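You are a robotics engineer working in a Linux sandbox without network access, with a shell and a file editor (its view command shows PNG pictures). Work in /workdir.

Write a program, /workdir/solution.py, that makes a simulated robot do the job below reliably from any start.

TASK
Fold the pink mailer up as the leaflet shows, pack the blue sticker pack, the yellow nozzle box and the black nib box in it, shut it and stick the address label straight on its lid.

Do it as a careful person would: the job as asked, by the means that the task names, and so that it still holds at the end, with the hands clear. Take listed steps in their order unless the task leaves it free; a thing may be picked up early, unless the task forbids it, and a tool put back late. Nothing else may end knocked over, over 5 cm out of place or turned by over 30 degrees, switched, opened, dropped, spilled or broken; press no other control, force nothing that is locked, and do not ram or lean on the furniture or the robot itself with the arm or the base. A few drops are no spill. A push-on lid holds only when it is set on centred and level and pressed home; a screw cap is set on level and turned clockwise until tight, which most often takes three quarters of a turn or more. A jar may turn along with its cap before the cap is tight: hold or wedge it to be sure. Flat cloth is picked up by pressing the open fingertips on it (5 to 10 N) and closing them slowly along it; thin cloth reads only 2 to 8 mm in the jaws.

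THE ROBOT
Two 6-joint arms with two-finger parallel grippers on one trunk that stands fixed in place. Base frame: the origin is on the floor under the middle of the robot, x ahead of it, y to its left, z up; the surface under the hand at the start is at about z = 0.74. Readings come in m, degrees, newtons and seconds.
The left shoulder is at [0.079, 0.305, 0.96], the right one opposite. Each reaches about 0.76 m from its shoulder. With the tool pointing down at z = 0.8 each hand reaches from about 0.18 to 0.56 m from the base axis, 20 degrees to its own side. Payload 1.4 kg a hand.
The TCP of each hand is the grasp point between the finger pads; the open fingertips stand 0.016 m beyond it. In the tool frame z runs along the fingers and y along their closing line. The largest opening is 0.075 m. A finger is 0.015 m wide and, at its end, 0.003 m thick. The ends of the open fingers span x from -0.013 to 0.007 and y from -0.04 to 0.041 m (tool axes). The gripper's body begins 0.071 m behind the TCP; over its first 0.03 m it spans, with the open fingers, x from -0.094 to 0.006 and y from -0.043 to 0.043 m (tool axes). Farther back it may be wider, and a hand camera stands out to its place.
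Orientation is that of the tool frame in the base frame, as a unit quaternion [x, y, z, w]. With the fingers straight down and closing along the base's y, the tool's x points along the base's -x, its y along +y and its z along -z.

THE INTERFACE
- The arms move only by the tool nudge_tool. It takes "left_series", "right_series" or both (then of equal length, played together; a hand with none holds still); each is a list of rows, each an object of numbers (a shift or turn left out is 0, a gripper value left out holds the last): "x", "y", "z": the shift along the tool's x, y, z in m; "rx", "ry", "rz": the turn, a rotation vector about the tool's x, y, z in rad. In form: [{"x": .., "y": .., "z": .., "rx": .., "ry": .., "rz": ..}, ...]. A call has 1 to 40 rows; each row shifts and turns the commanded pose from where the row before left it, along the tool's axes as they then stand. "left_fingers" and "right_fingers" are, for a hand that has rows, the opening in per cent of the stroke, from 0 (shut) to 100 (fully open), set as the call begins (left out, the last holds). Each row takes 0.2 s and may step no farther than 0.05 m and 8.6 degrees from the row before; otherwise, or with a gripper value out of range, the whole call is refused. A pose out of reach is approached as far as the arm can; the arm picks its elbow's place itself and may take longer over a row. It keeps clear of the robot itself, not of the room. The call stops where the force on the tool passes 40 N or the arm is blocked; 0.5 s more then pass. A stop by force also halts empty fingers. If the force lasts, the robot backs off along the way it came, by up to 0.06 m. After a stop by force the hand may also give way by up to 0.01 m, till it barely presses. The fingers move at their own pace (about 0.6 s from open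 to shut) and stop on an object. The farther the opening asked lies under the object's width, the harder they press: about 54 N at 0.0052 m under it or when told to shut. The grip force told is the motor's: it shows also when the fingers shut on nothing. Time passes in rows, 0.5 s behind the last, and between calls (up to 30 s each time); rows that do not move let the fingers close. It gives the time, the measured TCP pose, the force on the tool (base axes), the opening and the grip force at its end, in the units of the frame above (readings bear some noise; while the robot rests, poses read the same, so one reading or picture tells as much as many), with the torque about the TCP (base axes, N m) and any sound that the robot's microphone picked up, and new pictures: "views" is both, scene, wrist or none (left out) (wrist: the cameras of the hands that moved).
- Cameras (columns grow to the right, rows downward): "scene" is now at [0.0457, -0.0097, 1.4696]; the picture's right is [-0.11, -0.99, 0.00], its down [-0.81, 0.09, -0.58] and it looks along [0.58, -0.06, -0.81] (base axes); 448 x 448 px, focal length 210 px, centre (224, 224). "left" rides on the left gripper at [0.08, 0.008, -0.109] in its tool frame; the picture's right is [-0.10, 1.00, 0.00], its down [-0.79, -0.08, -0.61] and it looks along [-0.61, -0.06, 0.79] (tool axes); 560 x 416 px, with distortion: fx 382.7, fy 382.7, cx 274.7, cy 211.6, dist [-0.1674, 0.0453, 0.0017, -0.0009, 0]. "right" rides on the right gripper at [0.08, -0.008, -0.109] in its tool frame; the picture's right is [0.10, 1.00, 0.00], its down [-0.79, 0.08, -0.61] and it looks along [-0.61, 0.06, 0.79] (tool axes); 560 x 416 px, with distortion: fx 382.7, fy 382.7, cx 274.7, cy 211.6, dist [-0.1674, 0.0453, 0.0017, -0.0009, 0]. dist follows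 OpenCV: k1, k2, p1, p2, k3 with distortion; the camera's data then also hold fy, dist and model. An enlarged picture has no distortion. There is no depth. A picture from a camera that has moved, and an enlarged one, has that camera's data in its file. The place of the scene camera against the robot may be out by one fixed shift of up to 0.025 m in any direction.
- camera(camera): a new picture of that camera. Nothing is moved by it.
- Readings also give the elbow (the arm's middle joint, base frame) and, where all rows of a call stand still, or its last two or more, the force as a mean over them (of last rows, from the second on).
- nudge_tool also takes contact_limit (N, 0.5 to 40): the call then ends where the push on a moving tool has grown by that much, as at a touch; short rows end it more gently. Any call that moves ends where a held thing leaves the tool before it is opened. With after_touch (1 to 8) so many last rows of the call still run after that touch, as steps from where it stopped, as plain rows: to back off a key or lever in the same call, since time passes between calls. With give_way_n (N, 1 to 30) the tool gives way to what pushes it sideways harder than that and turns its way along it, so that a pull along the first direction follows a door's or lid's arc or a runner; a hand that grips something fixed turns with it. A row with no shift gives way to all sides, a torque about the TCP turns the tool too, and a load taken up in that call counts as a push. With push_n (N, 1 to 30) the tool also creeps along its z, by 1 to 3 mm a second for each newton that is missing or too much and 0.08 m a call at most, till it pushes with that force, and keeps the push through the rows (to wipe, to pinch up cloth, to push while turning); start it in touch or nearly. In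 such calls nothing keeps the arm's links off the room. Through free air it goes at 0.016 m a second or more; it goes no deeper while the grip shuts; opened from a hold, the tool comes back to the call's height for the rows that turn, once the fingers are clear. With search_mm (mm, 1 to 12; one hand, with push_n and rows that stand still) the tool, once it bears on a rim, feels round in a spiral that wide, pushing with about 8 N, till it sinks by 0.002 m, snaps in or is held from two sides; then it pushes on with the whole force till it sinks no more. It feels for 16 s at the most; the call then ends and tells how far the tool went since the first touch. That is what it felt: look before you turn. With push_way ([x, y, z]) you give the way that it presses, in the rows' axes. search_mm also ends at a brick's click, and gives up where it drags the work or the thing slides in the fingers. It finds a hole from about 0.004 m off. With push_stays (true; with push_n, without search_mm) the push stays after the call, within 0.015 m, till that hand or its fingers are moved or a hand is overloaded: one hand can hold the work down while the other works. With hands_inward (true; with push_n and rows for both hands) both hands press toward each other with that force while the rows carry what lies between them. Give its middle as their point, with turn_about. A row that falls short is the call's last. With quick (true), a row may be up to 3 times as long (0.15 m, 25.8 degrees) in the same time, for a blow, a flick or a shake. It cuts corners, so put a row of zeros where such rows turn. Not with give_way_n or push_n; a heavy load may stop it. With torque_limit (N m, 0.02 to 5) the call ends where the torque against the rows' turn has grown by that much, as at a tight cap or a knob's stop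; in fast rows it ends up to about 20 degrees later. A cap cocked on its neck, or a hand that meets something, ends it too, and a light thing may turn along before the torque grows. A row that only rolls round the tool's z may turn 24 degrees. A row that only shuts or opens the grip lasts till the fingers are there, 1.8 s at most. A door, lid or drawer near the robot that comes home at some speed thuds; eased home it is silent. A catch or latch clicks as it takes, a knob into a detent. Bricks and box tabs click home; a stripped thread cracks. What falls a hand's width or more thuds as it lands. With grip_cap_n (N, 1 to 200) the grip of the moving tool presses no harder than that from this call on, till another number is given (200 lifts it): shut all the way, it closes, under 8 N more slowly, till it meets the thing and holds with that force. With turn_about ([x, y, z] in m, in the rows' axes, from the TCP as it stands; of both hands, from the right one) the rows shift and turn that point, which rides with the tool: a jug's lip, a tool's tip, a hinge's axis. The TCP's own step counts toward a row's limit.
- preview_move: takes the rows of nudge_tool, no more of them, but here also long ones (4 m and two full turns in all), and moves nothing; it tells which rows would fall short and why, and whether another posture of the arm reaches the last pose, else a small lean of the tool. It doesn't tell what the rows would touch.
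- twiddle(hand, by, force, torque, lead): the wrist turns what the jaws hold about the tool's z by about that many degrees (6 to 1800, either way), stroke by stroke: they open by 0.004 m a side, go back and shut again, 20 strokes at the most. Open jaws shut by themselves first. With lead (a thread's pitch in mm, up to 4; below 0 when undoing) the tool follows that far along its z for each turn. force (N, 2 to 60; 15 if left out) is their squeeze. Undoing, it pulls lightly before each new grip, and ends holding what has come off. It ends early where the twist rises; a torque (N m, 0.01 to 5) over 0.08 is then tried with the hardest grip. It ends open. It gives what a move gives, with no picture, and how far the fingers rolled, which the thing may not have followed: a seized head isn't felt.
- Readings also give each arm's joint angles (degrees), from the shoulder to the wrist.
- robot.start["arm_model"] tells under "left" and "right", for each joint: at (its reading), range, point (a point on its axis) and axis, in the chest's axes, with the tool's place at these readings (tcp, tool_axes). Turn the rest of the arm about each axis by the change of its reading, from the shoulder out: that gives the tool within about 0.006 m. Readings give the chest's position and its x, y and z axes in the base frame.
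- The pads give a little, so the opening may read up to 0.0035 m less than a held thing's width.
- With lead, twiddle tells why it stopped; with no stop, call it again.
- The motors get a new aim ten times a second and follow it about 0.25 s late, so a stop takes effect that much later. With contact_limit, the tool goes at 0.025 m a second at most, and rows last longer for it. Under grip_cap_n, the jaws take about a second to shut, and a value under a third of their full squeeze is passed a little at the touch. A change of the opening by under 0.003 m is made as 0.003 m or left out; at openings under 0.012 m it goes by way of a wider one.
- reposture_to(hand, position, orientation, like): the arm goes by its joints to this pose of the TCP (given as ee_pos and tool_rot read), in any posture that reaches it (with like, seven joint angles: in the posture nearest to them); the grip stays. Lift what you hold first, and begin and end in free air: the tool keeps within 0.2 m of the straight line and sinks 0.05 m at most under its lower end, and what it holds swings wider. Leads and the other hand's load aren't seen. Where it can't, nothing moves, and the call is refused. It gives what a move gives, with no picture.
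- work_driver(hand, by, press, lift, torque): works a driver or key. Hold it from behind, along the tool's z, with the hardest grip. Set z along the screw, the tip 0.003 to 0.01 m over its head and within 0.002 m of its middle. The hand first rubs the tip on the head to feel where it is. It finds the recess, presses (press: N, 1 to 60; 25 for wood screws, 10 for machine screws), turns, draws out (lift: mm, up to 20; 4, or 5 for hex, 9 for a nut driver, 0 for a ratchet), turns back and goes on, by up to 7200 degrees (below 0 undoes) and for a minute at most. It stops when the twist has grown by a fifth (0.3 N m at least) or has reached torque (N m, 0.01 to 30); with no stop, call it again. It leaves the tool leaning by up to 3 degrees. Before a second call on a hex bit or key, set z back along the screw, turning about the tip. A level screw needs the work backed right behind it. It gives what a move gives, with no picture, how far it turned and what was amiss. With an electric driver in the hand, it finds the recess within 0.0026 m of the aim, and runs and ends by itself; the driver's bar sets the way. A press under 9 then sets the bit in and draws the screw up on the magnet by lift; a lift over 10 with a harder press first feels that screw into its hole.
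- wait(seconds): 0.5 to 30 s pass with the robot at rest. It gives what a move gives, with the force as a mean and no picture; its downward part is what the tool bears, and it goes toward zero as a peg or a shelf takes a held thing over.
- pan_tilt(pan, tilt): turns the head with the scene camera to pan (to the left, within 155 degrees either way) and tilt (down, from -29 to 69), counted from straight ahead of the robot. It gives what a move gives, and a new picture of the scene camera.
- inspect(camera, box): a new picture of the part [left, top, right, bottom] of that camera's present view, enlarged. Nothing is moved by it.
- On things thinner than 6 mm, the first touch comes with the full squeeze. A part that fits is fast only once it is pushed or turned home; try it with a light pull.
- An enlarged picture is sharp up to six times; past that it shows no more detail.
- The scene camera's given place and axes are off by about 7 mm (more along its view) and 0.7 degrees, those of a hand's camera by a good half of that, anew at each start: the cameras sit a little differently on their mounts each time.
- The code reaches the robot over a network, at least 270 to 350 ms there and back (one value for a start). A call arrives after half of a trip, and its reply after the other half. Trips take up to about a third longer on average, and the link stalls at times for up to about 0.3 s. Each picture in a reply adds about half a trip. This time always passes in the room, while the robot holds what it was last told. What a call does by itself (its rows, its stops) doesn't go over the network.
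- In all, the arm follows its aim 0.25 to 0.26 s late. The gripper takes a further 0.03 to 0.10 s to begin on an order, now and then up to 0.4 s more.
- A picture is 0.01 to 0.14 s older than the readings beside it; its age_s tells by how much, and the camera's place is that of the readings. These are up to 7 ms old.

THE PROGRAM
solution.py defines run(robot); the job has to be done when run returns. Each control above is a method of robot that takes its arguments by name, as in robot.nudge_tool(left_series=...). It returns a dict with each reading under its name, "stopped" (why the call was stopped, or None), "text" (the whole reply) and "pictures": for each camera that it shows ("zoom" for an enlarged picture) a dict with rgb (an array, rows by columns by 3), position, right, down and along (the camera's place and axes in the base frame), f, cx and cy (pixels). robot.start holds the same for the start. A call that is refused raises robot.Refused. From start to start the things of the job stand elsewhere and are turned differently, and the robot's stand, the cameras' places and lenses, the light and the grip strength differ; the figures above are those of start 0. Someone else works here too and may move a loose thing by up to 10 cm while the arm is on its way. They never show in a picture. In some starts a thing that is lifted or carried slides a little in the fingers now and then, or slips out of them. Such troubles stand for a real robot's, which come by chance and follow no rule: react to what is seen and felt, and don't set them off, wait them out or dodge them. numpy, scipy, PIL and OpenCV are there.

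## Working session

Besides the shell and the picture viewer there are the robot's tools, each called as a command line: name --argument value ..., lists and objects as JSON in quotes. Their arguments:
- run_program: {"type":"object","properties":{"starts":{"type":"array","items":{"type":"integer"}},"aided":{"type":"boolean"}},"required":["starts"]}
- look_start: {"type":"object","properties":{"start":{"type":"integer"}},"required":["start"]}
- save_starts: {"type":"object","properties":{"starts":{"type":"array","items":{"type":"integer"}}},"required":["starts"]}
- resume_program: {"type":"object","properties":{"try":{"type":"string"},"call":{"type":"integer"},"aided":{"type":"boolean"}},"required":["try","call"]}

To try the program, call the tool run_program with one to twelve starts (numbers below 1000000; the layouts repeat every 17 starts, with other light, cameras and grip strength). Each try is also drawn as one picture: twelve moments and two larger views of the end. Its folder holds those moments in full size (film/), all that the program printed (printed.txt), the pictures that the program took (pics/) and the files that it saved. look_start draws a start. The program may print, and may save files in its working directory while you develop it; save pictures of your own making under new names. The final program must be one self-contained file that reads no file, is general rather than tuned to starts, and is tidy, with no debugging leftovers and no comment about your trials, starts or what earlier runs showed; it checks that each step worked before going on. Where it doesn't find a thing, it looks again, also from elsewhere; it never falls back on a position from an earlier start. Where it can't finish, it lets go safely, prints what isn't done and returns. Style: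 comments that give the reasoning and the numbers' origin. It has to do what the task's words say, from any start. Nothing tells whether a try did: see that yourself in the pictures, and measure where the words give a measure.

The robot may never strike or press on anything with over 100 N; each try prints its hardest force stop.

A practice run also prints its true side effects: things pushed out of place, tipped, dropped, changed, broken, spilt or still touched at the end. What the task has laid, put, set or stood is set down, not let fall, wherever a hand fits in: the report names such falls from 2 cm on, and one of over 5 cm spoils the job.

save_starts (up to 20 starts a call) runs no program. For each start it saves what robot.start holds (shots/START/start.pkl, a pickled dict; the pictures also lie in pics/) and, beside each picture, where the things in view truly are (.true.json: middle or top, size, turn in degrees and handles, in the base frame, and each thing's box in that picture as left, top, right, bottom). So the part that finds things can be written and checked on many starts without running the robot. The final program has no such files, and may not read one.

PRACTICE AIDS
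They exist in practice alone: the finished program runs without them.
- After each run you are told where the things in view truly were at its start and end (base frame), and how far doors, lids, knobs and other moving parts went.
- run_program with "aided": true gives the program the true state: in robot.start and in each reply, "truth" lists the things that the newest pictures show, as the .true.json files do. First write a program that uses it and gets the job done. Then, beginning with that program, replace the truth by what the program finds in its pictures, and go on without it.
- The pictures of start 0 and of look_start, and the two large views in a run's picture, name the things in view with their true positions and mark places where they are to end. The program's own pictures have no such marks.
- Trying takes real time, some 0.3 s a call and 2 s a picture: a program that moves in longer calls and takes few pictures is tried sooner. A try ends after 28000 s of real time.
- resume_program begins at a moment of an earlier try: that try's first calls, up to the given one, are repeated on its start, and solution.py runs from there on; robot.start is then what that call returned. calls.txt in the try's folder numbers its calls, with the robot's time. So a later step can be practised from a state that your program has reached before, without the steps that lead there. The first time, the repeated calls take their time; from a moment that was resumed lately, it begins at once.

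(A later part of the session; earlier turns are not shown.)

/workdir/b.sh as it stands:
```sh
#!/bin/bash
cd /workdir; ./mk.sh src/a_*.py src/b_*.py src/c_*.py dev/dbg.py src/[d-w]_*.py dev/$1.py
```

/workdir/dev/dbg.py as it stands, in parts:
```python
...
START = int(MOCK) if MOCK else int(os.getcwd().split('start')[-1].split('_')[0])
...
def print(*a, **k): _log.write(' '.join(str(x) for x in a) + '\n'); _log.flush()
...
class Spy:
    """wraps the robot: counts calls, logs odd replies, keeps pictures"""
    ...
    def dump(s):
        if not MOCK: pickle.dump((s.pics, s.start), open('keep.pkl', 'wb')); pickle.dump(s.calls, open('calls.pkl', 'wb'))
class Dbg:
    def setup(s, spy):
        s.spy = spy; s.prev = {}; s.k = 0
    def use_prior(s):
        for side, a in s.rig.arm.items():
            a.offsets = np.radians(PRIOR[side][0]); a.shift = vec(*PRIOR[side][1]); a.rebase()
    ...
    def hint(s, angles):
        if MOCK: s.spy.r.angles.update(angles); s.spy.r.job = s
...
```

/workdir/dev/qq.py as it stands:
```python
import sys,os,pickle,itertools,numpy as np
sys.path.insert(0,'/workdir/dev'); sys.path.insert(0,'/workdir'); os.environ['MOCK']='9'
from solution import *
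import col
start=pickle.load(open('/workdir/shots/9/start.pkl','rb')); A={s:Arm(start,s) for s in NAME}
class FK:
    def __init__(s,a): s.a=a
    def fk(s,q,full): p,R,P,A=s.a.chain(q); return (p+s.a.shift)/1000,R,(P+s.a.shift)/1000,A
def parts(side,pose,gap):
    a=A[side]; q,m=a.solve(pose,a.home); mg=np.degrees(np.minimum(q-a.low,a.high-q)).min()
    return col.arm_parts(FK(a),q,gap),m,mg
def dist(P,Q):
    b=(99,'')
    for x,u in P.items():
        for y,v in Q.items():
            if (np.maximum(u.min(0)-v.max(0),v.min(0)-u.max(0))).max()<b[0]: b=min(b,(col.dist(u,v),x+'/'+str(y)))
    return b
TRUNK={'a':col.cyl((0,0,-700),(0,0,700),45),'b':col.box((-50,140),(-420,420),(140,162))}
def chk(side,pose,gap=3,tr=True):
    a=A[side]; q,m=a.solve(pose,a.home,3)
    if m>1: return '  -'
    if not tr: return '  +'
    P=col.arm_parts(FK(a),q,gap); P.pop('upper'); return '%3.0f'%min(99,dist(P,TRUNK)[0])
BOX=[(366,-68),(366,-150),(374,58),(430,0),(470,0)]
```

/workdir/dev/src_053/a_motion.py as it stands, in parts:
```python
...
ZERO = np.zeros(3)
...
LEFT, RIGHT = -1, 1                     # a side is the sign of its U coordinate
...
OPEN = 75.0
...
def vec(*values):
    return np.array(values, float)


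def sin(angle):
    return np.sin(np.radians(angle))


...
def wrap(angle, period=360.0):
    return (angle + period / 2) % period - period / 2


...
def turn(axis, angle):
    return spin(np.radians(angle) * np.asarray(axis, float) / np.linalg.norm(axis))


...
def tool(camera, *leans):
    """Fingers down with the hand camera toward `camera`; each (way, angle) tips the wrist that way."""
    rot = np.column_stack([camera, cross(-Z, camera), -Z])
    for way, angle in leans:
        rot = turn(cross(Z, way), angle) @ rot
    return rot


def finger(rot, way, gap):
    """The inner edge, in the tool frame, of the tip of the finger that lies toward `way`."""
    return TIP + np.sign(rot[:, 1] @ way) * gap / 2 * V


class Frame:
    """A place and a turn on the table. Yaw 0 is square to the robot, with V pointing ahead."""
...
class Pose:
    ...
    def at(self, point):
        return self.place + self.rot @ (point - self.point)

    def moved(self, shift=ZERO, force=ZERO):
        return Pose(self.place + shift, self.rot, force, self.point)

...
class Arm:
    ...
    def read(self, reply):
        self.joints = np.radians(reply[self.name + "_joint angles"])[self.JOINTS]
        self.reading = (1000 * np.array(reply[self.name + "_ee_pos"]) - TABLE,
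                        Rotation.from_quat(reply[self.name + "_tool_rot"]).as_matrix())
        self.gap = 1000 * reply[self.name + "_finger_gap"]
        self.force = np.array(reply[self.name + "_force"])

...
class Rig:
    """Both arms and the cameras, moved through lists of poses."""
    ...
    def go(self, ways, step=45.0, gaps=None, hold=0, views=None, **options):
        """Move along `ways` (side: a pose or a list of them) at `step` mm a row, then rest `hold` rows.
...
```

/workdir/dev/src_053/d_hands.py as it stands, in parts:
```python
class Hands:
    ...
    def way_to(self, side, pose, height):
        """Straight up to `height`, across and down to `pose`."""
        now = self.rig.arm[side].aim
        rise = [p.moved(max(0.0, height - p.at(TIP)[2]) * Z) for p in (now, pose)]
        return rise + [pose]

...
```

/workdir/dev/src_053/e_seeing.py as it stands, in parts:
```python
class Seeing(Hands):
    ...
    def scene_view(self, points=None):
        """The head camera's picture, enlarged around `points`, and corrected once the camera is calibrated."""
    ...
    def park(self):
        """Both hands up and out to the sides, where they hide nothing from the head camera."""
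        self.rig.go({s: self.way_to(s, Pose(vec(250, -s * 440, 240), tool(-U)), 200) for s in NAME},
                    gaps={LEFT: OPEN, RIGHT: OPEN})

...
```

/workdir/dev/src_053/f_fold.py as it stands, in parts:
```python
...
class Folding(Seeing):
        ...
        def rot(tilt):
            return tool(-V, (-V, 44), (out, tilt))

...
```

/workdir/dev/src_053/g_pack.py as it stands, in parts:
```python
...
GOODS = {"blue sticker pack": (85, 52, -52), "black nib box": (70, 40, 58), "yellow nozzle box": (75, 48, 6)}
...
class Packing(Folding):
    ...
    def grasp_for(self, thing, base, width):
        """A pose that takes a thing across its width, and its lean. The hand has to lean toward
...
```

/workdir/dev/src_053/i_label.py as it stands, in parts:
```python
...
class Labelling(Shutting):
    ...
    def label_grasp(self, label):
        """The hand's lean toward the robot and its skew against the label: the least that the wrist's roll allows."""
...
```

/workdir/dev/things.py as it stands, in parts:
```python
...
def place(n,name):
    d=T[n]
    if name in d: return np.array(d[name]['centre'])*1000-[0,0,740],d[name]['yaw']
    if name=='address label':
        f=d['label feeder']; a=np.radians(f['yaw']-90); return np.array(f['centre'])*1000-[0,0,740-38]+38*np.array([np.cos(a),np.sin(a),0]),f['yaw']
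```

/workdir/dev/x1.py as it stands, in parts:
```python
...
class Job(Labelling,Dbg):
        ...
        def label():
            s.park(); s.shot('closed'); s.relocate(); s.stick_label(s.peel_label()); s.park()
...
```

View /tmp/m.png

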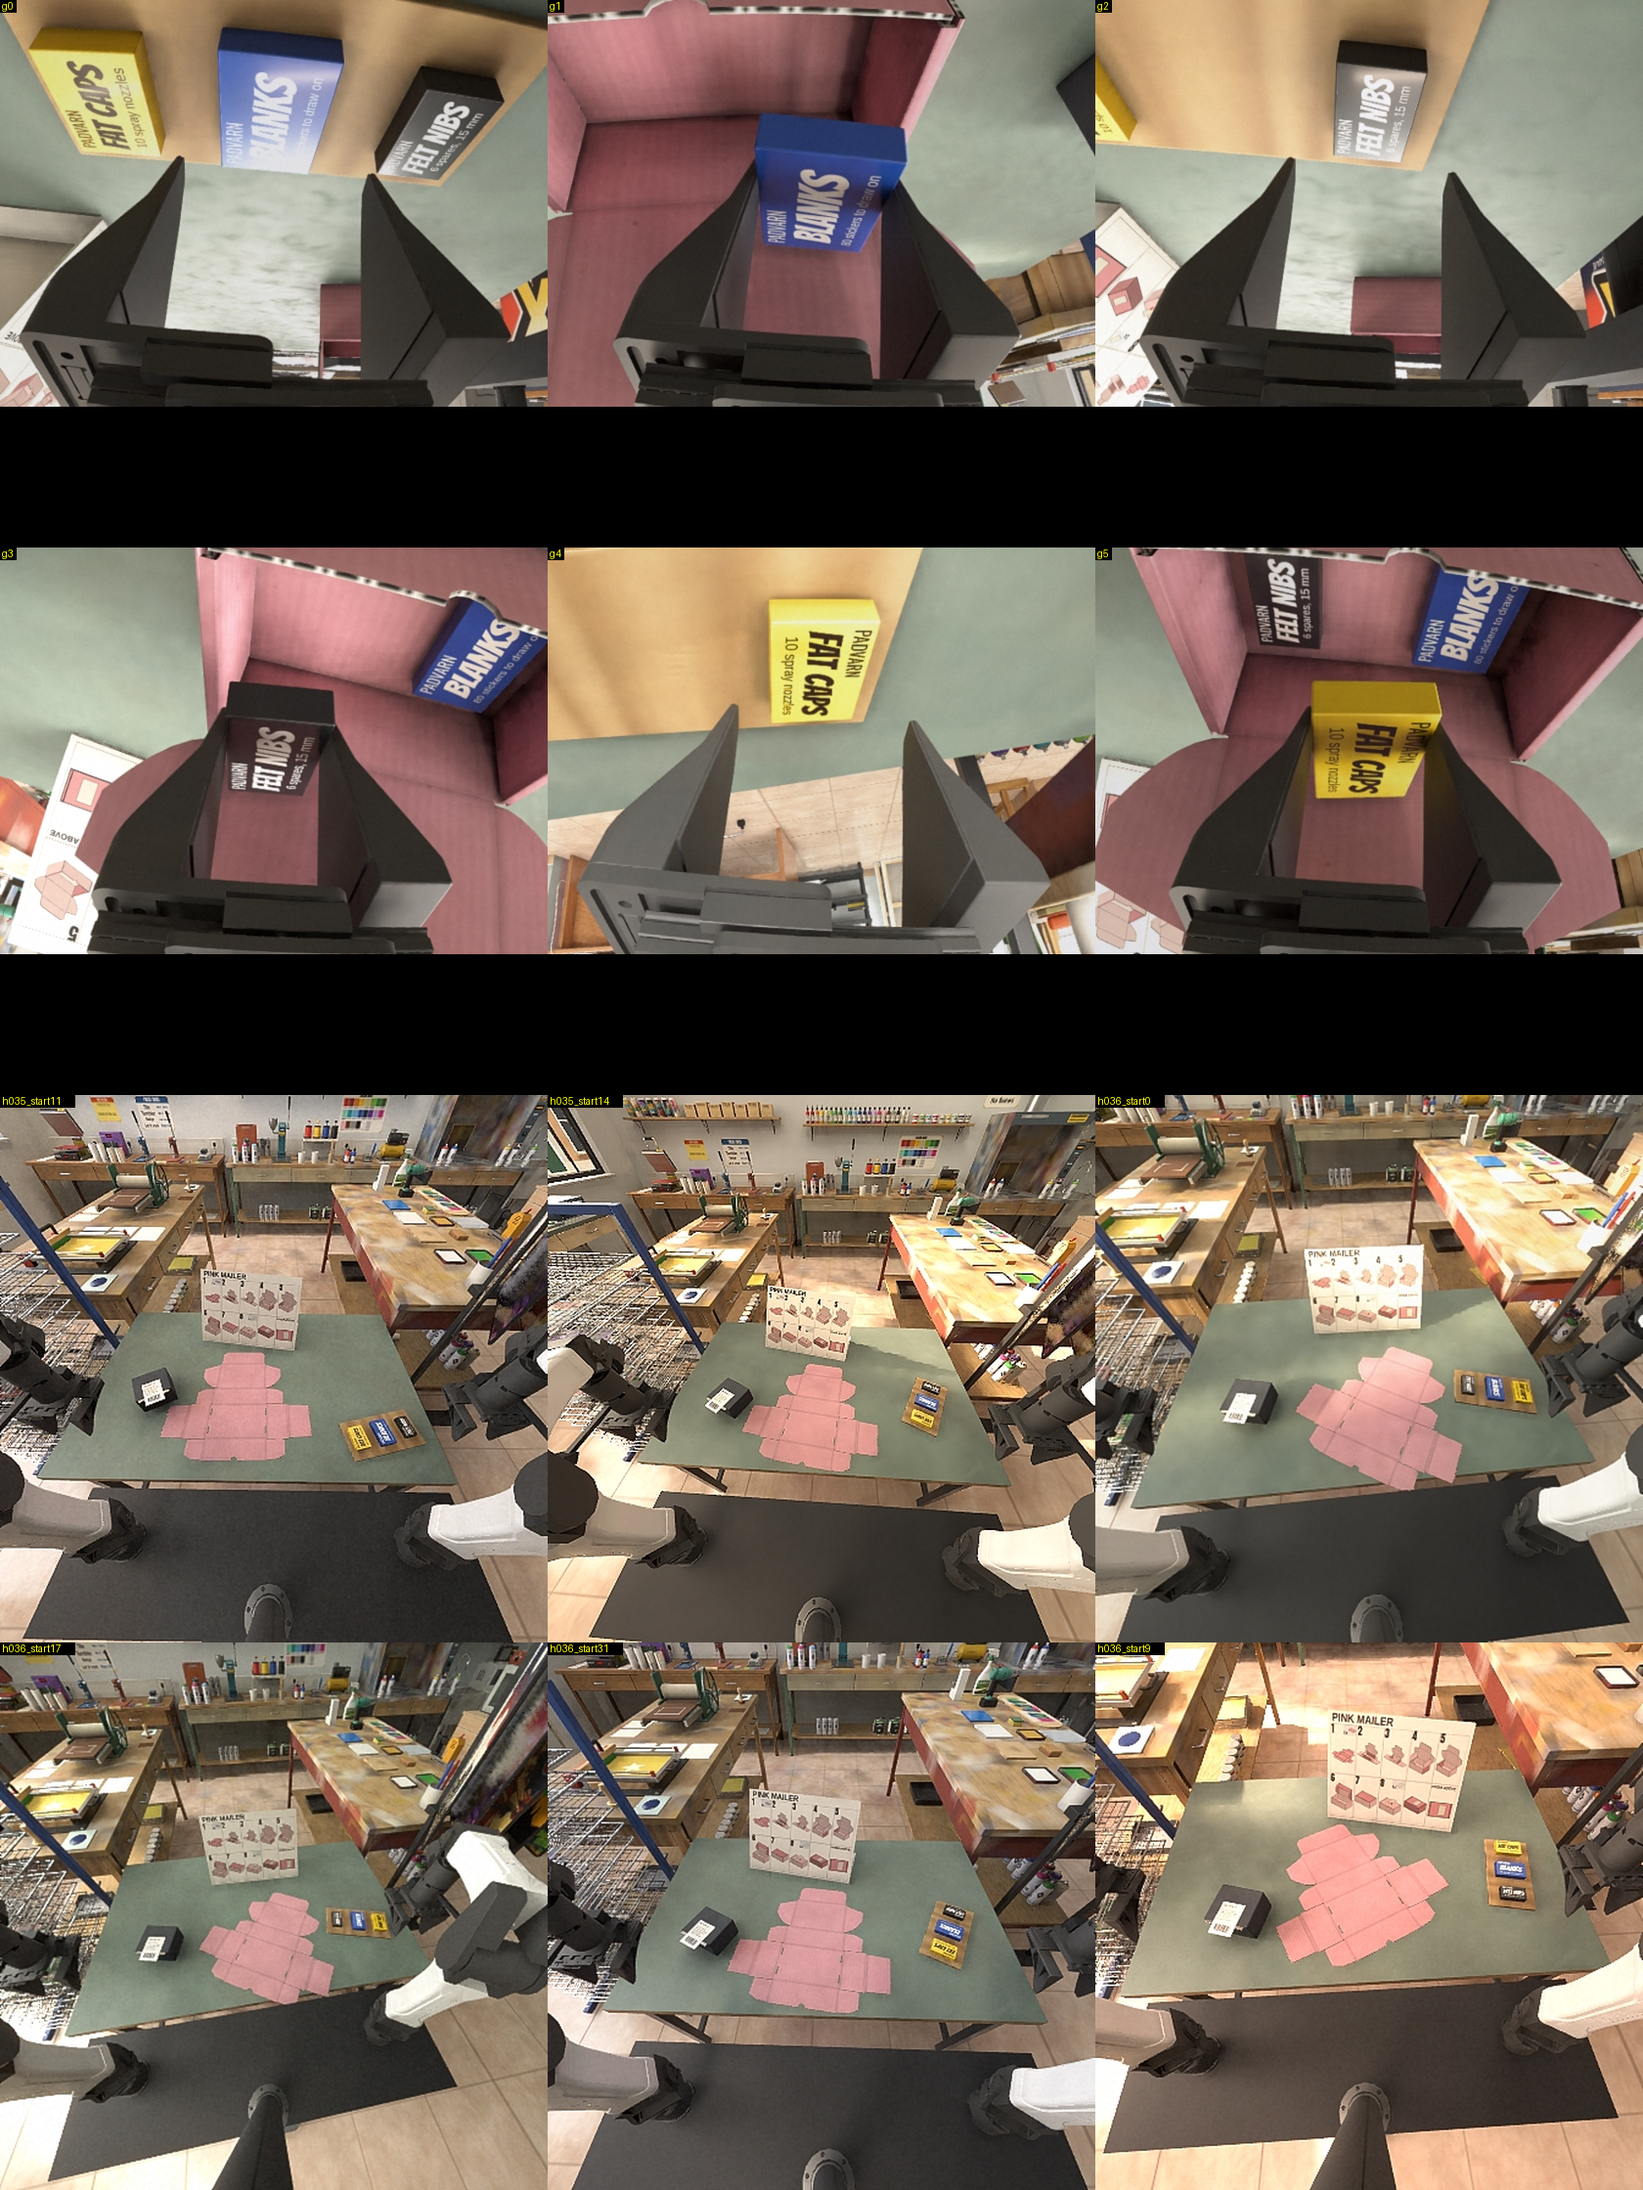

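```bash
cd /workdir; cat > dev/q9.py <<'E'
exec(open("dev/qq.py").read()); from things import place,T
class J(Packing): pass
j=J(); j.rig=type('R',(),{'arm':A})
for n in range(17):
    o=[]
    for name,(l,w,u) in GOODS.items():
        if name not in T[n]: o.append(name[:4]+' ?'); continue
        c,y=place(n,name); f=Frame(c[0],c[1],y+90); p,lean=j.grasp_for(f,8,w)
        o.append(f'{name[:4]} ({c[0]:.0f},{c[1]:.0f}) y{wrap(y+90,180):.0f} '+('NONE' if p is None else f'lean{lean} roll{np.degrees(np.arcsin(p.rot[2,1])):.0f} cam{np.degrees(np.arctan2(p.rot[1,0],p.rot[0,0])):.0f}'))
    print(n,*o,sep=' | ')
E
python3 dev/q9.py; python3 -c "
import sys; sys.path.insert(0,'dev'); import things
for k in ('blue sticker pack','address label','label feeder','order goods board','mailer leaflet'): print(things.T[9].get(k))"; ls runs/036_start31/v_*; cat last.sh mk.sh
```

```text
0 blue (459,-447) y75 lean24 roll-0 cam75 blac (482,-366) y75 lean24 roll-0 cam75 yell (436,-529) y75 lean24 roll-0 cam75
1 blue (301,-329) y-22 lean24 roll-0 cam158 blac (222,-297) y-22 lean24 roll-5 cam160 yell (380,-361) y-22 lean24 roll-0 cam158
2 blue (437,-473) y-89 lean24 roll0 cam91 blac (438,-558) y-89 lean24 roll0 cam91 yell (436,-388) y-89 lean24 roll0 cam-89
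3 blue (450,-428) y-12 lean24 roll0 cam168 blac (366,-411) y-12 lean24 roll0 cam168 yell (533,-445) y-12 lean24 roll0 cam168
4 blue (513,-386) y-74 lean24 roll0 cam106 blac (537,-468) y-74 lean24 roll0 cam106 yell (489,-305) y-74 lean24 roll0 cam-74
5 blue (557,-517) y-24 lean24 roll0 cam156 blac (479,-483) y-24 lean24 roll0 cam156 yell (635,-552) y-24 lean31 roll-0 cam156
6 blue (400,-515) y8 lean24 roll0 cam-172 blac (485,-503) y8 lean24 roll0 cam-172 yell (316,-528) y8 lean24 roll0 cam-172
7 blue (563,-487) y-4 lean24 roll-0 cam176 blac (648,-494) y-4 lean31 roll0 cam176 yell (478,-480) y-4 lean24 roll-0 cam176
8 blue (483,-454) y60 lean24 roll0 cam60 blac (525,-380) y60 lean24 roll0 cam-120 yell (441,-528) y60 lean24 roll0 cam60
9 blue (521,-464) y-11 lean24 roll0 cam169 blac (438,-447) y-11 lean24 roll0 cam169 yell (605,-480) y-11 lean24 roll0 cam169
10 blue (405,-391) y35 lean24 roll-0 cam-145 blac (474,-342) y35 lean24 roll-0 cam-145 yell (336,-441) y35 lean24 roll-0 cam-145
11 blue (361,-365) y-76 lean24 roll-0 cam104 blac (381,-447) y-76 lean24 roll-0 cam104 yell (341,-282) y-76 lean24 roll-0 cam-76
12 blue (416,-396) y85 lean24 roll0 cam-95 blac (408,-481) y85 lean24 roll0 cam85 yell (423,-312) y85 lean24 roll0 cam-95
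13 blue (414,-384) y13 lean24 roll0 cam-167 blac (497,-364) y13 lean24 roll0 cam-167 yell (332,-403) y13 lean24 roll0 cam-167
14 blue (549,-402) y-27 lean24 roll-0 cam153 blac (624,-441) y-27 lean24 roll-0 cam153 yell (473,-364) y-27 lean24 roll-0 cam153
15 blue (455,-504) y40 lean24 roll-0 cam-140 blac (390,-559) y40 lean24 roll-0 cam-140 yell (520,-449) y40 lean24 roll-0 cam-140
16 blue (521,-556) y53 lean24 roll-0 cam-127 blac (470,-624) y53 lean24 roll-5 cam-125 yell (572,-488) y53 lean24 roll-0 cam-127
{'name': 'blue sticker pack', 'centre': [0.521, -0.464, 0.756], 'size': [0.085, 0.052, 0.016], 'yaw': -101.0, 'tilt': 0, 'foot_top_z': [0.748, 0.764]}
{'name': 'address label', 'centre': [0.372, 0.33, 0.815], 'size': [0.06, 0.09, 0.0], 'yaw': -106.0, 'tilt': 0, 'foot_top_z': [0.814, 0.816], 'box': [187, 117, 266, 223]}
{'name': 'label feeder', 'centre': [0.409, 0.319, 0.777], 'size': [0.12, 0.118, 0.075], 'yaw': -106.0, 'tilt': 0, 'foot_top_z': [0.74, 0.815], 'box': [153, 122, 298, 267]}
{'name': 'order goods board', 'centre': [0.521, -0.464, 0.744], 'size': [0.13, 0.25, 0.008], 'yaw': -101.0, 'tilt': 0, 'foot_top_z': [0.74, 0.748]}
None
runs/036_start31/v_01_touch.png
runs/036_start31/v_02_touch.png
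runs/036_start31/v_03_lift.png
runs/036_start31/v_04_lift.png
runs/036_start31/v_05_shut.png
runs/036_start31/v_06_shut.png
runs/036_start31/v_07_peel.png
runs/036_start31/v_08_peel.png
runs/036_start31/v_09_free.png
runs/036_start31/v_10_free.png
runs/036_start31/v_11_over.png
runs/036_start31/v_12_over.png
runs/036_start31/v_13_land.png
runs/036_start31/v_14_land.png
runs/036_start31/v_15_laid.png
runs/036_start31/v_16_laid.png
runs/036_start31/v_17_open.png
runs/036_start31/v_18_open.png
runs/036_start31/v_19_off.png
runs/036_start31/v_20_off.png
runs/036_start31/v_21_done.png
runs/036_start31/v_22_done.png
runs/036_start31/v_23_label.png
runs/036_start31/v_24_end.png
ls -d /workdir/runs/* | tail -${1:-1} | head -1
#!/bin/bash
cat "$@" > /workdir/solution.py
python3 -m py_compile /workdir/solution.py
```

```bash
cd /workdir; cat > dev/x4.py <<'E'
class Job(Labelling,Dbg):
    def __init__(s,robot):
        spy=Spy(robot); s.setup(spy); s.rig=Rig(spy); s.hint({})
def run(robot):
    j=Job(robot); j.use_prior(); j.scene_error=np.zeros(6); j.box=Frame(400,0,0); j.spy.ang={}
    sys.path.insert(0,'/workdir/dev'); import things
    j.spy.pan_tilt(pan=0,tilt=57); j.spy.pics=[]
    j.park(); j.scene=j.scene_view()
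    j.spy.tag='goods'; j.scene_view(vec([200,-230,20],[200,-640,20],[700,-230,20],[700,-680,20]))
    j.spy.tag='label'; j.scene_view(vec([280,150,75],[280,500,75],[620,150,75],[620,500,75]))
    c,y=things.place(START%17,'address label'); label=Frame(c[0],c[1],y+90)
    lean,skew=j.label_grasp(label); rot,wide=turn(Z,skew)@tool(-U,(-V,lean)),min(OPEN,23/sin(lean))
    for i,(name,(l,w,u)) in enumerate(GOODS.items()):
        try: c,y=things.place(START%17,name)
        except Exception: continue
        pose,_=j.grasp_for(Frame(c[0],c[1],y+90),8,w)
        ways={RIGHT:[pose.moved(110*Z),pose.moved(60*Z)]}
        if i==0: ways={RIGHT:[j.at((235,-35,160),tool(-V,(-V,24)))]+ways[RIGHT],LEFT:j.way_to(LEFT,label.pose(vec(0,-50,125),rot,ZERO,finger(rot,-V,wide)),170)}
        j.spy.tag=name; j.rig.go(ways,gaps={RIGHT:min(OPEN,w+22),LEFT:wide},hold=1,views='wrist')
    j.spy.dump()
E
./b.sh x4
```

```text
(no output)
```

run_program --starts '[170,171,172,173,174,175,176,177,178,179,180,181]' --aided true

```text
start 170: the program ran to its end; ended at 17 s after 8 calls; force stops 0; side effects: none; picture: runs/054_start170/film.png
truly, at the start (base frame, m): pink mailer middle [0.367, -0.044, 0.741], turned -120.0 degrees; blue sticker pack middle [0.459, -0.447, 0.756], turned 165.0 degrees; pink mailer inside top [0.371, -0.046, 0.743], turned -120.0 degrees; yellow nozzle box middle [0.436, -0.529, 0.756], turned 165.0 degrees; black nib box middle [0.482, -0.366, 0.756], turned 165.0 degrees; pink mailer front wall middle [0.282, 0.006, 0.741], turned to 0.0 degrees (shut 90.0, open 0.0); pink mailer right front ear middle [0.218, -0.106, 0.741], turned to -0.0 degrees (shut 90.0, open 0.0); pink mailer left front ear middle [0.348, 0.116, 0.741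], turned to -0.0 degrees (shut 90.0, open 0.0); pink mailer right outer wall middle [0.297, -0.164, 0.741], turned to 0.0 degrees (shut 90.0, open 0.0); pink mailer left outer wall middle [0.438, 0.076, 0.741], turned to 0.0 degrees (shut 90.0, open 0.0); pink mailer right wall top middle [0.277, -0.198, 0.741], turned to 0.0 degrees (shut 90.0, open 0.0); pink mailer back wall middle [0.453, -0.095, 0.741], turned to -0.0 degrees (shut 90.0, open 0.0); pink mailer left wall top middle [0.458, 0.109, 0.741], turned to 0.0 degrees (shut 90.0, open 0.0); pink mailer right inner wall middle [0.258, -0.231, 0.741], turned to 0.0 degrees (shut 90.0, open 0.0); pink mailer right back ear middle [0.387, -0.205, 0.741], turned to 0.0 degrees (shut 90.0, open 0.0); pink mailer left back ear middle [0.517, 0.017, 0.741], turned to 0.0 degrees (shut 90.0, open 0.0)
truly, at the end (base frame, m): pink mailer middle [0.367, -0.044, 0.741], turned -120.0 degrees; blue sticker pack middle [0.459, -0.447, 0.756], turned 165.0 degrees; pink mailer inside top [0.371, -0.046, 0.743], turned -120.0 degrees; yellow nozzle box middle [0.436, -0.529, 0.756], turned 165.0 degrees; black nib box middle [0.482, -0.366, 0.756], turned 165.0 degrees; address label middle [0.432, 0.34, 0.815], turned -102.0 degrees; order goods board middle [0.459, -0.447, 0.744], turned 165.0 degrees; label feeder middle [0.469, 0.331, 0.777], turned -102.0 degrees; pink mailer right lid wing middle [0.478, -0.247, 0.741], turned to 0.0 degrees (shut 90.0, open 0.0); pink mailer left inner wall middle [0.477, 0.142, 0.741], turned to 0.0 degrees (shut 90.0, open 0.0); pink mailer left front ear middle [0.348, 0.116, 0.741], turned to -0.0 degrees (shut 90.0, open 0.0); pink mailer left wall top middle [0.458,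 0.109, 0.741], turned to 0.0 degrees (shut 90.0, open 0.0); pink mailer right back ear middle [0.387, -0.205, 0.741], turned to 0.0 degrees (shut 90.0, open 0.0); pink mailer left outer wall middle [0.438, 0.076, 0.741], turned to 0.0 degrees (shut 90.0, open 0.0); pink mailer right inner wall middle [0.258, -0.231, 0.741], turned to 0.0 degrees (shut 90.0, open 0.0); pink mailer right wall top middle [0.277, -0.198, 0.741], turned to 0.0 degrees (shut 90.0, open 0.0)
truly, parts that move: pink mailer front wall turns from 90 (shut) to 0 (open) degrees: 0 at the start, 0 to 0 on the way, 0 at the end; pink mailer right front ear turns from 90 (shut) to 0 (open) degrees: -0 at the start, -0 to -0 on the way, -0 at the end; pink mailer left front ear turns from 90 (shut) to 0 (open) degrees: -0 at the start, -0 to -0 on the way, -0 at the end; pink mailer right outer wall turns from 90 (shut) to 0 (open) degrees: 0 at the start, 0 to 0 on the way, 0 at the end; pink mailer left outer wall turns from 90 (shut) to 0 (open) degrees: 0 at the start, 0 to 0 on the way, 0 at the end; pink mailer right wall top turns from 90 (shut) to 0 (open) degrees: 0 at the start, 0 to 0 on the way, 0 at the end; pink mailer back wall turns from 90 (shut) to 0 (open) degrees: -0 at the start, -0 to -0 on the way, -0 at the end; pink mailer left wall top turns from 90 (shut) to 0 (open) degrees: 0 at the start, 0 to 0 on the way, 0 at the end

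start 171: the program ran to its end; ended at 16 s after 8 calls; force stops 0; side effects: none; picture: runs/054_start171/film.png
truly, at the start (base frame, m): pink mailer middle [0.328, 0.081, 0.741], turned -114.0 degrees; blue sticker pack middle [0.301, -0.329, 0.756], turned -112.0 degrees; pink mailer inside top [0.331, 0.08, 0.743], turned -114.0 degrees; yellow nozzle box middle [0.38, -0.361, 0.756], turned -112.0 degrees; black nib box middle [0.222, -0.297, 0.756], turned -112.0 degrees; address label middle [0.408, 0.443, 0.815], turned -78.0 degrees; order goods board middle [0.301, -0.329, 0.744], turned -112.0 degrees; pink mailer front wall middle [0.237, 0.122, 0.741], turned to 0.0 degrees (shut 90.0, open 0.0); pink mailer right back ear middle [0.365, -0.076, 0.741], turned to 0.0 degrees (shut 90.0, open 0.0); pink mailer right lid wing middle [0.46, -0.108, 0.741], turned to 0.0 degrees (shut 90.0, open 0.0); pink mailer right inner wall middle [0.24, -0.116, 0.741], turned to 0.0 degrees (shut 90.0, open 0.0); pink mailer right front ear middle [0.185, 0.004, 0.741], turned to -0.0 degrees (shut 90.0, open 0.0); pink mailer right outer wall middle [0.271, -0.046, 0.741], turned to 0.0 degrees (shut 90.0, open 0.0); pink mailer right wall top middle [0.255, -0.081, 0.741], turned to 0.0 degrees (shut 90.0, open 0.0); pink mailer back wall middle [0.419, 0.041, 0.741], turned to -0.0 degrees (shut 90.0, open 0.0); pink mailer left front ear middle [0.29, 0.239, 0.741], turned to -0.0 degrees (shut 90.0, open 0.0)
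truly, at the end (base frame, m): pink mailer middle [0.328, 0.081, 0.741], turned -114.0 degrees; blue sticker pack middle [0.301, -0.329, 0.756], turned -112.0 degrees; pink mailer inside top [0.331, 0.08, 0.743], turned -114.0 degrees; yellow nozzle box middle [0.38, -0.361, 0.756], turned -112.0 degrees; black nib box middle [0.222, -0.297, 0.756], turned -112.0 degrees; address label middle [0.408, 0.443, 0.815], turned -78.0 degrees; order goods board middle [0.301, -0.329, 0.744], turned -112.0 degrees; label feeder middle [0.445, 0.451, 0.777], turned -78.0 degrees; pink mailer left inner wall middle [0.416, 0.279, 0.741], turned to 0.0 degrees (shut 90.0, open 0.0); pink mailer left wall top middle [0.4, 0.244, 0.741], turned to 0.0 degrees (shut 90.0, open 0.0); pink mailer left front ear middle [0.29, 0.239, 0.741], turned to -0.0 degrees (shut 90.0, open 0.0); pink mailer left outer wall middle [0.384, 0.208, 0.741], turned to 0.0 degrees (shut 90.0, open 0.0); pink mailer right inner wall middle [0.24, -0.116, 0.741], turned to 0.0 degrees (shut 90.0, open 0.0); pink mailer right lid wing middle [0.46, -0.108, 0.741], turned to 0.0 degrees (shut 90.0, open 0.0); pink mailer right back ear middle [0.365, -0.076, 0.741], turned to 0.0 degrees (shut 90.0, open 0.0); pink mailer right wall top middle [0.255, -0.081, 0.741], turned to 0.0 degrees (shut 90.0, open 0.0)
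truly, parts that move: pink mailer front wall turns from 90 (shut) to 0 (open) degrees: 0 at the start, 0 to 0 on the way, 0 at the end; pink mailer right back ear turns from 90 (shut) to 0 (open) degrees: 0 at the start, 0 to 0 on the way, 0 at the end; pink mailer right lid wing turns from 90 (shut) to 0 (open) degrees: 0 at the start, 0 to 0 on the way, 0 at the end; pink mailer right inner wall turns from 90 (shut) to 0 (open) degrees: 0 at the start, 0 to 0 on the way, 0 at the end; pink mailer right front ear turns from 90 (shut) to 0 (open) degrees: -0 at the start, -0 to -0 on the way, -0 at the end; pink mailer right outer wall turns from 90 (shut) to 0 (open) degrees: 0 at the start, 0 to 0 on the way, 0 at the end; pink mailer right wall top turns from 90 (shut) to 0 (open) degrees: 0 at the start, 0 to 0 on the way, 0 at the end; pink mailer back wall turns from 90 (shut) to 0 (open) degrees: -0 at the start, -0 to -0 on the way, -0 at the end

start 172: the program ran to its end; ended at 19 s after 8 calls; force stops 0; side effects: none; picture: runs/054_start172/film.png
truly, at the start (base frame, m): pink mailer middle [0.381, -0.048, 0.741], turned -55.0 degrees; blue sticker pack middle [0.437, -0.473, 0.756], turned 1.0 degrees; pink mailer inside top [0.384, -0.046, 0.743], turned -55.0 degrees; yellow nozzle box middle [0.436, -0.388, 0.756], turned 1.0 degrees; black nib box middle [0.438, -0.558, 0.756], turned 1.0 degrees; address label middle [0.311, 0.296, 0.815], turned -73.0 degrees; label feeder middle [0.348, 0.307, 0.777], turned -73.0 degrees; pink mailer left inner wall middle [0.257, 0.128, 0.741], turned to 0.0 degrees (shut 90.0, open 0.0); pink mailer left lid wing middle [0.475, 0.162, 0.741], turned to 0.0 degrees (shut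 90.0, open 0.0); pink mailer left back ear middle [0.387, 0.113, 0.741], turned to 0.0 degrees (shut 90.0, open 0.0); pink mailer left wall top middle [0.279, 0.097, 0.741], turned to 0.0 degrees (shut 90.0, open 0.0); order goods board middle [0.437, -0.473, 0.744], turned 1.0 degrees; pink mailer left outer wall middle [0.301, 0.065, 0.741], turned to 0.0 degrees (shut 90.0, open 0.0); pink mailer left front ear middle [0.227, 0.0, 0.741], turned to -0.0 degrees (shut 90.0, open 0.0); pink mailer lid middle [0.543, 0.065, 0.741], turned to -0.0 degrees (shut 90.0, open 0.0); pink mailer back wall middle [0.462, 0.009, 0.741], turned to -0.0 degrees (shut 90.0, open 0.0)
truly, at the end (base frame, m): pink mailer middle [0.381, -0.048, 0.741], turned -55.0 degrees; blue sticker pack middle [0.437, -0.473, 0.756], turned 1.0 degrees; pink mailer inside top [0.384, -0.046, 0.743], turned -55.0 degrees; yellow nozzle box middle [0.436, -0.388, 0.756], turned 1.0 degrees; black nib box middle [0.438, -0.558, 0.756], turned 1.0 degrees; address label middle [0.311, 0.296, 0.815], turned -73.0 degrees; order goods board middle [0.437, -0.473, 0.744], turned 1.0 degrees; label feeder middle [0.348, 0.307, 0.777], turned -73.0 degrees; pink mailer right inner wall middle [0.505, -0.225, 0.741], turned to 0.0 degrees (shut 90.0, open 0.0); pink mailer left inner wall middle [0.257, 0.128, 0.741], turned to 0.0 degrees (shut 90.0, open 0.0); pink mailer right front ear middle [0.375, -0.21, 0.741], turned to -0.0 degrees (shut 90.0, open 0.0); pink mailer right wall top middle [0.483, -0.194, 0.741], turned to 0.0 degrees (shut 90.0, open 0.0); pink mailer left wall top middle [0.279, 0.097, 0.741], turned to 0.0 degrees (shut 90.0, open 0.0); pink mailer left back ear middle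 [0.387, 0.113, 0.741], turned to 0.0 degrees (shut 90.0, open 0.0); pink mailer right outer wall middle [0.461, -0.162, 0.741], turned to 0.0 degrees (shut 90.0, open 0.0); pink mailer left outer wall middle [0.301, 0.065, 0.741], turned to 0.0 degrees (shut 90.0, open 0.0)
truly, parts that move: pink mailer left inner wall turns from 90 (shut) to 0 (open) degrees: 0 at the start, 0 to 0 on the way, 0 at the end; pink mailer left lid wing turns from 90 (shut) to 0 (open) degrees: 0 at the start, 0 to 0 on the way, 0 at the end; pink mailer left back ear turns from 90 (shut) to 0 (open) degrees: 0 at the start, 0 to 0 on the way, 0 at the end; pink mailer left wall top turns from 90 (shut) to 0 (open) degrees: 0 at the start, 0 to 0 on the way, 0 at the end; pink mailer left outer wall turns from 90 (shut) to 0 (open) degrees: 0 at the start, 0 to 0 on the way, 0 at the end; pink mailer left front ear turns from 90 (shut) to 0 (open) degrees: -0 at the start, -0 to -0 on the way, -0 at the end; pink mailer lid turns from 90 (shut) to 0 (open) degrees: -0 at the start, -0 to -0 on the way, -0 at the end; pink mailer back wall turns from 90 (shut) to 0 (open) degrees: -0 at the start, -0 to -0 on the way, -0 at the end

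start 173: the program ran to its end; ended at 17 s after 8 calls; force stops 0; side effects: none; picture: runs/054_start173/film.png
truly, at the start (base frame, m): pink mailer middle [0.352, -0.058, 0.741], turned -109.0 degrees; blue sticker pack middle [0.449, -0.428, 0.756], turned -102.0 degrees; pink mailer inside top [0.356, -0.059, 0.743], turned -109.0 degrees; yellow nozzle box middle [0.533, -0.445, 0.756], turned -102.0 degrees; black nib box middle [0.366, -0.411, 0.756], turned -102.0 degrees; address label middle [0.389, 0.346, 0.815], turned -85.0 degrees; pink mailer front wall middle [0.258, -0.027, 0.741], turned to 0.0 degrees (shut 90.0, open 0.0); pink mailer left front ear middle [0.3, 0.095, 0.741], turned to -0.0 degrees (shut 90.0, open 0.0); pink mailer right front ear middle [0.218, -0.149, 0.741], turned to -0.0 degrees (shut 90.0, open 0.0); pink mailer left outer wall middle [0.396, 0.074, 0.741], turned to 0.0 degrees (shut 90.0, open 0.0); pink mailer right outer wall middle [0.308, -0.19, 0.741], turned to 0.0 degrees (shut 90.0, open 0.0); pink mailer left wall top middle [0.409, 0.11, 0.741], turned to 0.0 degrees (shut 90.0, open 0.0); pink mailer back wall middle [0.446, -0.09, 0.741], turned to -0.0 degrees (shut 90.0, open 0.0); pink mailer right wall top middle [0.295, -0.227, 0.741], turned to 0.0 degrees (shut 90.0, open 0.0); pink mailer left back ear middle [0.486, 0.033, 0.741], turned to 0.0 degrees (shut 90.0, open 0.0); pink mailer left inner wall middle [0.421, 0.147, 0.741], turned to 0.0 degrees (shut 90.0, open 0.0)
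truly, at the end (base frame, m): pink mailer middle [0.352, -0.058, 0.741], turned -109.0 degrees; blue sticker pack middle [0.449, -0.428, 0.756], turned -102.0 degrees; pink mailer inside top [0.356, -0.059, 0.743], turned -109.0 degrees; yellow nozzle box middle [0.533, -0.445, 0.756], turned -102.0 degrees; black nib box middle [0.366, -0.411, 0.756], turned -102.0 degrees; address label middle [0.389, 0.346, 0.815], turned -85.0 degrees; order goods board middle [0.449, -0.428, 0.744], turned -102.0 degrees; label feeder middle [0.427, 0.349, 0.777], turned -85.0 degrees; pink mailer right lid wing middle [0.502, -0.234, 0.741], turned to 0.0 degrees (shut 90.0, open 0.0); pink mailer left inner wall middle [0.421, 0.147, 0.741], turned to 0.0 degrees (shut 90.0, open 0.0); pink mailer right back ear middle [0.404, -0.212, 0.741], turned to 0.0 degrees (shut 90.0, open 0.0); pink mailer left wall top middle [0.409, 0.11, 0.741], turned to 0.0 degrees (shut 90.0, open 0.0); pink mailer left front ear middle [0.3, 0.095, 0.741], turned to -0.0 degrees (shut 90.0, open 0.0); pink mailer right inner wall middle [0.283, -0.263, 0.741], turned to 0.0 degrees (shut 90.0, open 0.0); pink mailer left outer wall middle [0.396, 0.074, 0.741], turned to 0.0 degrees (shut 90.0, open 0.0); pink mailer right wall top middle [0.295, -0.227, 0.741], turned to 0.0 degrees (shut 90.0, open 0.0)
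truly, parts that move: pink mailer front wall turns from 90 (shut) to 0 (open) degrees: 0 at the start, 0 to 0 on the way, 0 at the end; pink mailer left front ear turns from 90 (shut) to 0 (open) degrees: -0 at the start, -0 to -0 on the way, -0 at the end; pink mailer right front ear turns from 90 (shut) to 0 (open) degrees: -0 at the start, -0 to -0 on the way, -0 at the end; pink mailer left outer wall turns from 90 (shut) to 0 (open) degrees: 0 at the start, 0 to 0 on the way, 0 at the end; pink mailer right outer wall turns from 90 (shut) to 0 (open) degrees: 0 at the start, 0 to 0 on the way, 0 at the end; pink mailer left wall top turns from 90 (shut) to 0 (open) degrees: 0 at the start, 0 to 0 on the way, 0 at the end; pink mailer back wall turns from 90 (shut) to 0 (open) degrees: -0 at the start, -0 to -0 on the way, -0 at the end; pink mailer right wall top turns from 90 (shut) to 0 (open) degrees: 0 at the start, 0 to 0 on the way, 0 at the end

start 174: the program ran to its end; ended at 20 s after 8 calls; force stops 0; side effects: none; picture: runs/054_start174/film.png
truly, at the start (base frame, m): pink mailer middle [0.465, 0.008, 0.741], turned -58.0 degrees; blue sticker pack middle [0.513, -0.386, 0.756], turned 16.0 degrees; pink mailer inside top [0.469, 0.01, 0.743], turned -58.0 degrees; yellow nozzle box middle [0.489, -0.305, 0.756], turned 16.0 degrees; black nib box middle [0.537, -0.468, 0.756], turned 16.0 degrees; address label middle [0.535, 0.368, 0.815], turned -86.0 degrees; pink mailer left inner wall middle [0.35, 0.191, 0.741], turned to 0.0 degrees (shut 90.0, open 0.0); label feeder middle [0.573, 0.371, 0.777], turned -86.0 degrees; pink mailer left wall top middle [0.371, 0.159, 0.741], turned to 0.0 degrees (shut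 90.0, open 0.0); pink mailer left outer wall middle [0.391, 0.126, 0.741], turned to 0.0 degrees (shut 90.0, open 0.0); order goods board middle [0.513, -0.386, 0.744], turned 16.0 degrees; pink mailer left back ear middle [0.48, 0.17, 0.741], turned to 0.0 degrees (shut 90.0, open 0.0); pink mailer left lid wing middle [0.57, 0.214, 0.741], turned to 0.0 degrees (shut 90.0, open 0.0); pink mailer left front ear middle [0.314, 0.065, 0.741], turned to -0.0 degrees (shut 90.0, open 0.0)
truly, at the end (base frame, m): pink mailer middle [0.465, 0.008, 0.741], turned -58.0 degrees; blue sticker pack middle [0.513, -0.386, 0.756], turned 16.0 degrees; pink mailer inside top [0.469, 0.01, 0.743], turned -58.0 degrees; yellow nozzle box middle [0.489, -0.305, 0.756], turned 16.0 degrees; black nib box middle [0.537, -0.468, 0.756], turned 16.0 degrees; address label middle [0.535, 0.368, 0.815], turned -86.0 degrees; order goods board middle [0.513, -0.386, 0.744], turned 16.0 degrees; label feeder middle [0.573, 0.371, 0.777], turned -86.0 degrees; pink mailer right inner wall middle [0.58, -0.175, 0.741], turned to 0.0 degrees (shut 90.0, open 0.0); pink mailer right front ear middle [0.451, -0.153, 0.741], turned to -0.0 degrees (shut 90.0, open 0.0); pink mailer right wall top middle [0.56, -0.142, 0.741], turned to 0.0 degrees (shut 90.0, open 0.0); pink mailer left lid wing middle [0.57, 0.214, 0.741], turned to 0.0 degrees (shut 90.0, open 0.0); pink mailer right outer wall middle [0.539, -0.109, 0.741], turned to 0.0 degrees (shut 90.0, open 0.0); pink mailer left back ear middle [0.48, 0.17, 0.741], turned to 0.0 degrees (shut 90.0, open 0.0); pink mailer left inner wall middle [0.35, 0.191, 0.741], turned to 0.0 degrees (shut 90.0, open 0.0); pink mailer left wall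 top middle [0.371, 0.159, 0.741], turned to 0.0 degrees (shut 90.0, open 0.0)
truly, parts that move: pink mailer left inner wall turns from 90 (shut) to 0 (open) degrees: 0 at the start, 0 to 0 on the way, 0 at the end; pink mailer left wall top turns from 90 (shut) to 0 (open) degrees: 0 at the start, 0 to 0 on the way, 0 at the end; pink mailer left outer wall turns from 90 (shut) to 0 (open) degrees: 0 at the start, 0 to 0 on the way, 0 at the end; pink mailer left back ear turns from 90 (shut) to 0 (open) degrees: 0 at the start, 0 to 0 on the way, 0 at the end; pink mailer left lid wing turns from 90 (shut) to 0 (open) degrees: 0 at the start, 0 to 0 on the way, 0 at the end; pink mailer left front ear turns from 90 (shut) to 0 (open) degrees: -0 at the start, -0 to -0 on the way, -0 at the end; pink mailer right front ear turns from 90 (shut) to 0 (open) degrees: -0 at the start, -0 to -0 on the way, -0 at the end; pink mailer right inner wall turns from 90 (shut) to 0 (open) degrees: 0 at the start, 0 to 0 on the way, 0 at the end

start 175: the program ran to its end; ended at 15 s after 8 calls; force stops 0; side effects: none; picture: runs/054_start175/film.png
truly, at the start (base frame, m): pink mailer middle [0.411, -0.051, 0.741], turned -107.0 degrees; blue sticker pack middle [0.557, -0.517, 0.756], turned -114.0 degrees; pink mailer inside top [0.415, -0.053, 0.743], turned -107.0 degrees; yellow nozzle box middle [0.635, -0.551, 0.756], turned -114.0 degrees; black nib box middle [0.479, -0.482, 0.756], turned -114.0 degrees; address label middle [0.353, 0.298, 0.815], turned -78.0 degrees; label feeder middle [0.39, 0.306, 0.777], turned -78.0 degrees; pink mailer left inner wall middle [0.474, 0.155, 0.741], turned to 0.0 degrees (shut 90.0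, open 0.0); pink mailer left front ear middle [0.355, 0.1, 0.741], turned to -0.0 degrees (shut 90.0, open 0.0); pink mailer left wall top middle [0.463, 0.119, 0.741], turned to 0.0 degrees (shut 90.0, open 0.0); pink mailer left outer wall middle [0.452, 0.082, 0.741], turned to 0.0 degrees (shut 90.0, open 0.0); pink mailer right inner wall middle [0.348, -0.258, 0.741], turned to 0.0 degrees (shut 90.0, open 0.0); pink mailer right wall top middle [0.359, -0.222, 0.741], turned to 0.0 degrees (shut 90.0, open 0.0); pink mailer front wall middle [0.316, -0.023, 0.741], turned to 0.0 degrees (shut 90.0, open 0.0); order goods board middle [0.557, -0.517, 0.744], turned -114.0 degrees
truly, at the end (base frame, m): pink mailer middle [0.411, -0.051, 0.741], turned -107.0 degrees; blue sticker pack middle [0.557, -0.517, 0.756], turned -114.0 degrees; pink mailer inside top [0.415, -0.053, 0.743], turned -107.0 degrees; yellow nozzle box middle [0.635, -0.551, 0.756], turned -114.0 degrees; black nib box middle [0.479, -0.482, 0.756], turned -114.0 degrees; address label middle [0.353, 0.298, 0.815], turned -78.0 degrees; order goods board middle [0.557, -0.517, 0.744], turned -114.0 degrees; label feeder middle [0.39, 0.306, 0.777], turned -78.0 degrees; pink mailer left front ear middle [0.355, 0.1, 0.741], turned to -0.0 degrees (shut 90.0, open 0.0); pink mailer left inner wall middle [0.474, 0.155, 0.741], turned to 0.0 degrees (shut 90.0, open 0.0); pink mailer left wall top middle [0.463, 0.119, 0.741], turned to 0.0 degrees (shut 90.0, open 0.0); pink mailer left outer wall middle [0.452, 0.082, 0.741], turned to 0.0 degrees (shut 90.0, open 0.0); pink mailer right lid wing middle [0.566, -0.223, 0.741], turned to 0.0 degrees (shut 90.0, open 0.0); pink mailer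 front wall middle [0.316, -0.023, 0.741], turned to 0.0 degrees (shut 90.0, open 0.0); pink mailer right back ear middle [0.468, -0.203, 0.741], turned to 0.0 degrees (shut 90.0, open 0.0); pink mailer left back ear middle [0.543, 0.043, 0.741], turned to 0.0 degrees (shut 90.0, open 0.0)
truly, parts that move: pink mailer left inner wall turns from 90 (shut) to 0 (open) degrees: 0 at the start, 0 to 0 on the way, 0 at the end; pink mailer left front ear turns from 90 (shut) to 0 (open) degrees: -0 at the start, -0 to -0 on the way, -0 at the end; pink mailer left wall top turns from 90 (shut) to 0 (open) degrees: 0 at the start, 0 to 0 on the way, 0 at the end; pink mailer left outer wall turns from 90 (shut) to 0 (open) degrees: 0 at the start, 0 to 0 on the way, 0 at the end; pink mailer right inner wall turns from 90 (shut) to 0 (open) degrees: 0 at the start, 0 to 0 on the way, 0 at the end; pink mailer right wall top turns from 90 (shut) to 0 (open) degrees: 0 at the start, 0 to 0 on the way, 0 at the end; pink mailer front wall turns from 90 (shut) to 0 (open) degrees: 0 at the start, 0 to 0 on the way, 0 at the end; pink mailer right outer wall turns from 90 (shut) to 0 (open) degrees: 0 at the start, 0 to 0 on the way, 0 at the end

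start 176: the program ran to its end; ended at 17 s after 8 calls; force stops 0; side effects: none; picture: runs/054_start176/film.png
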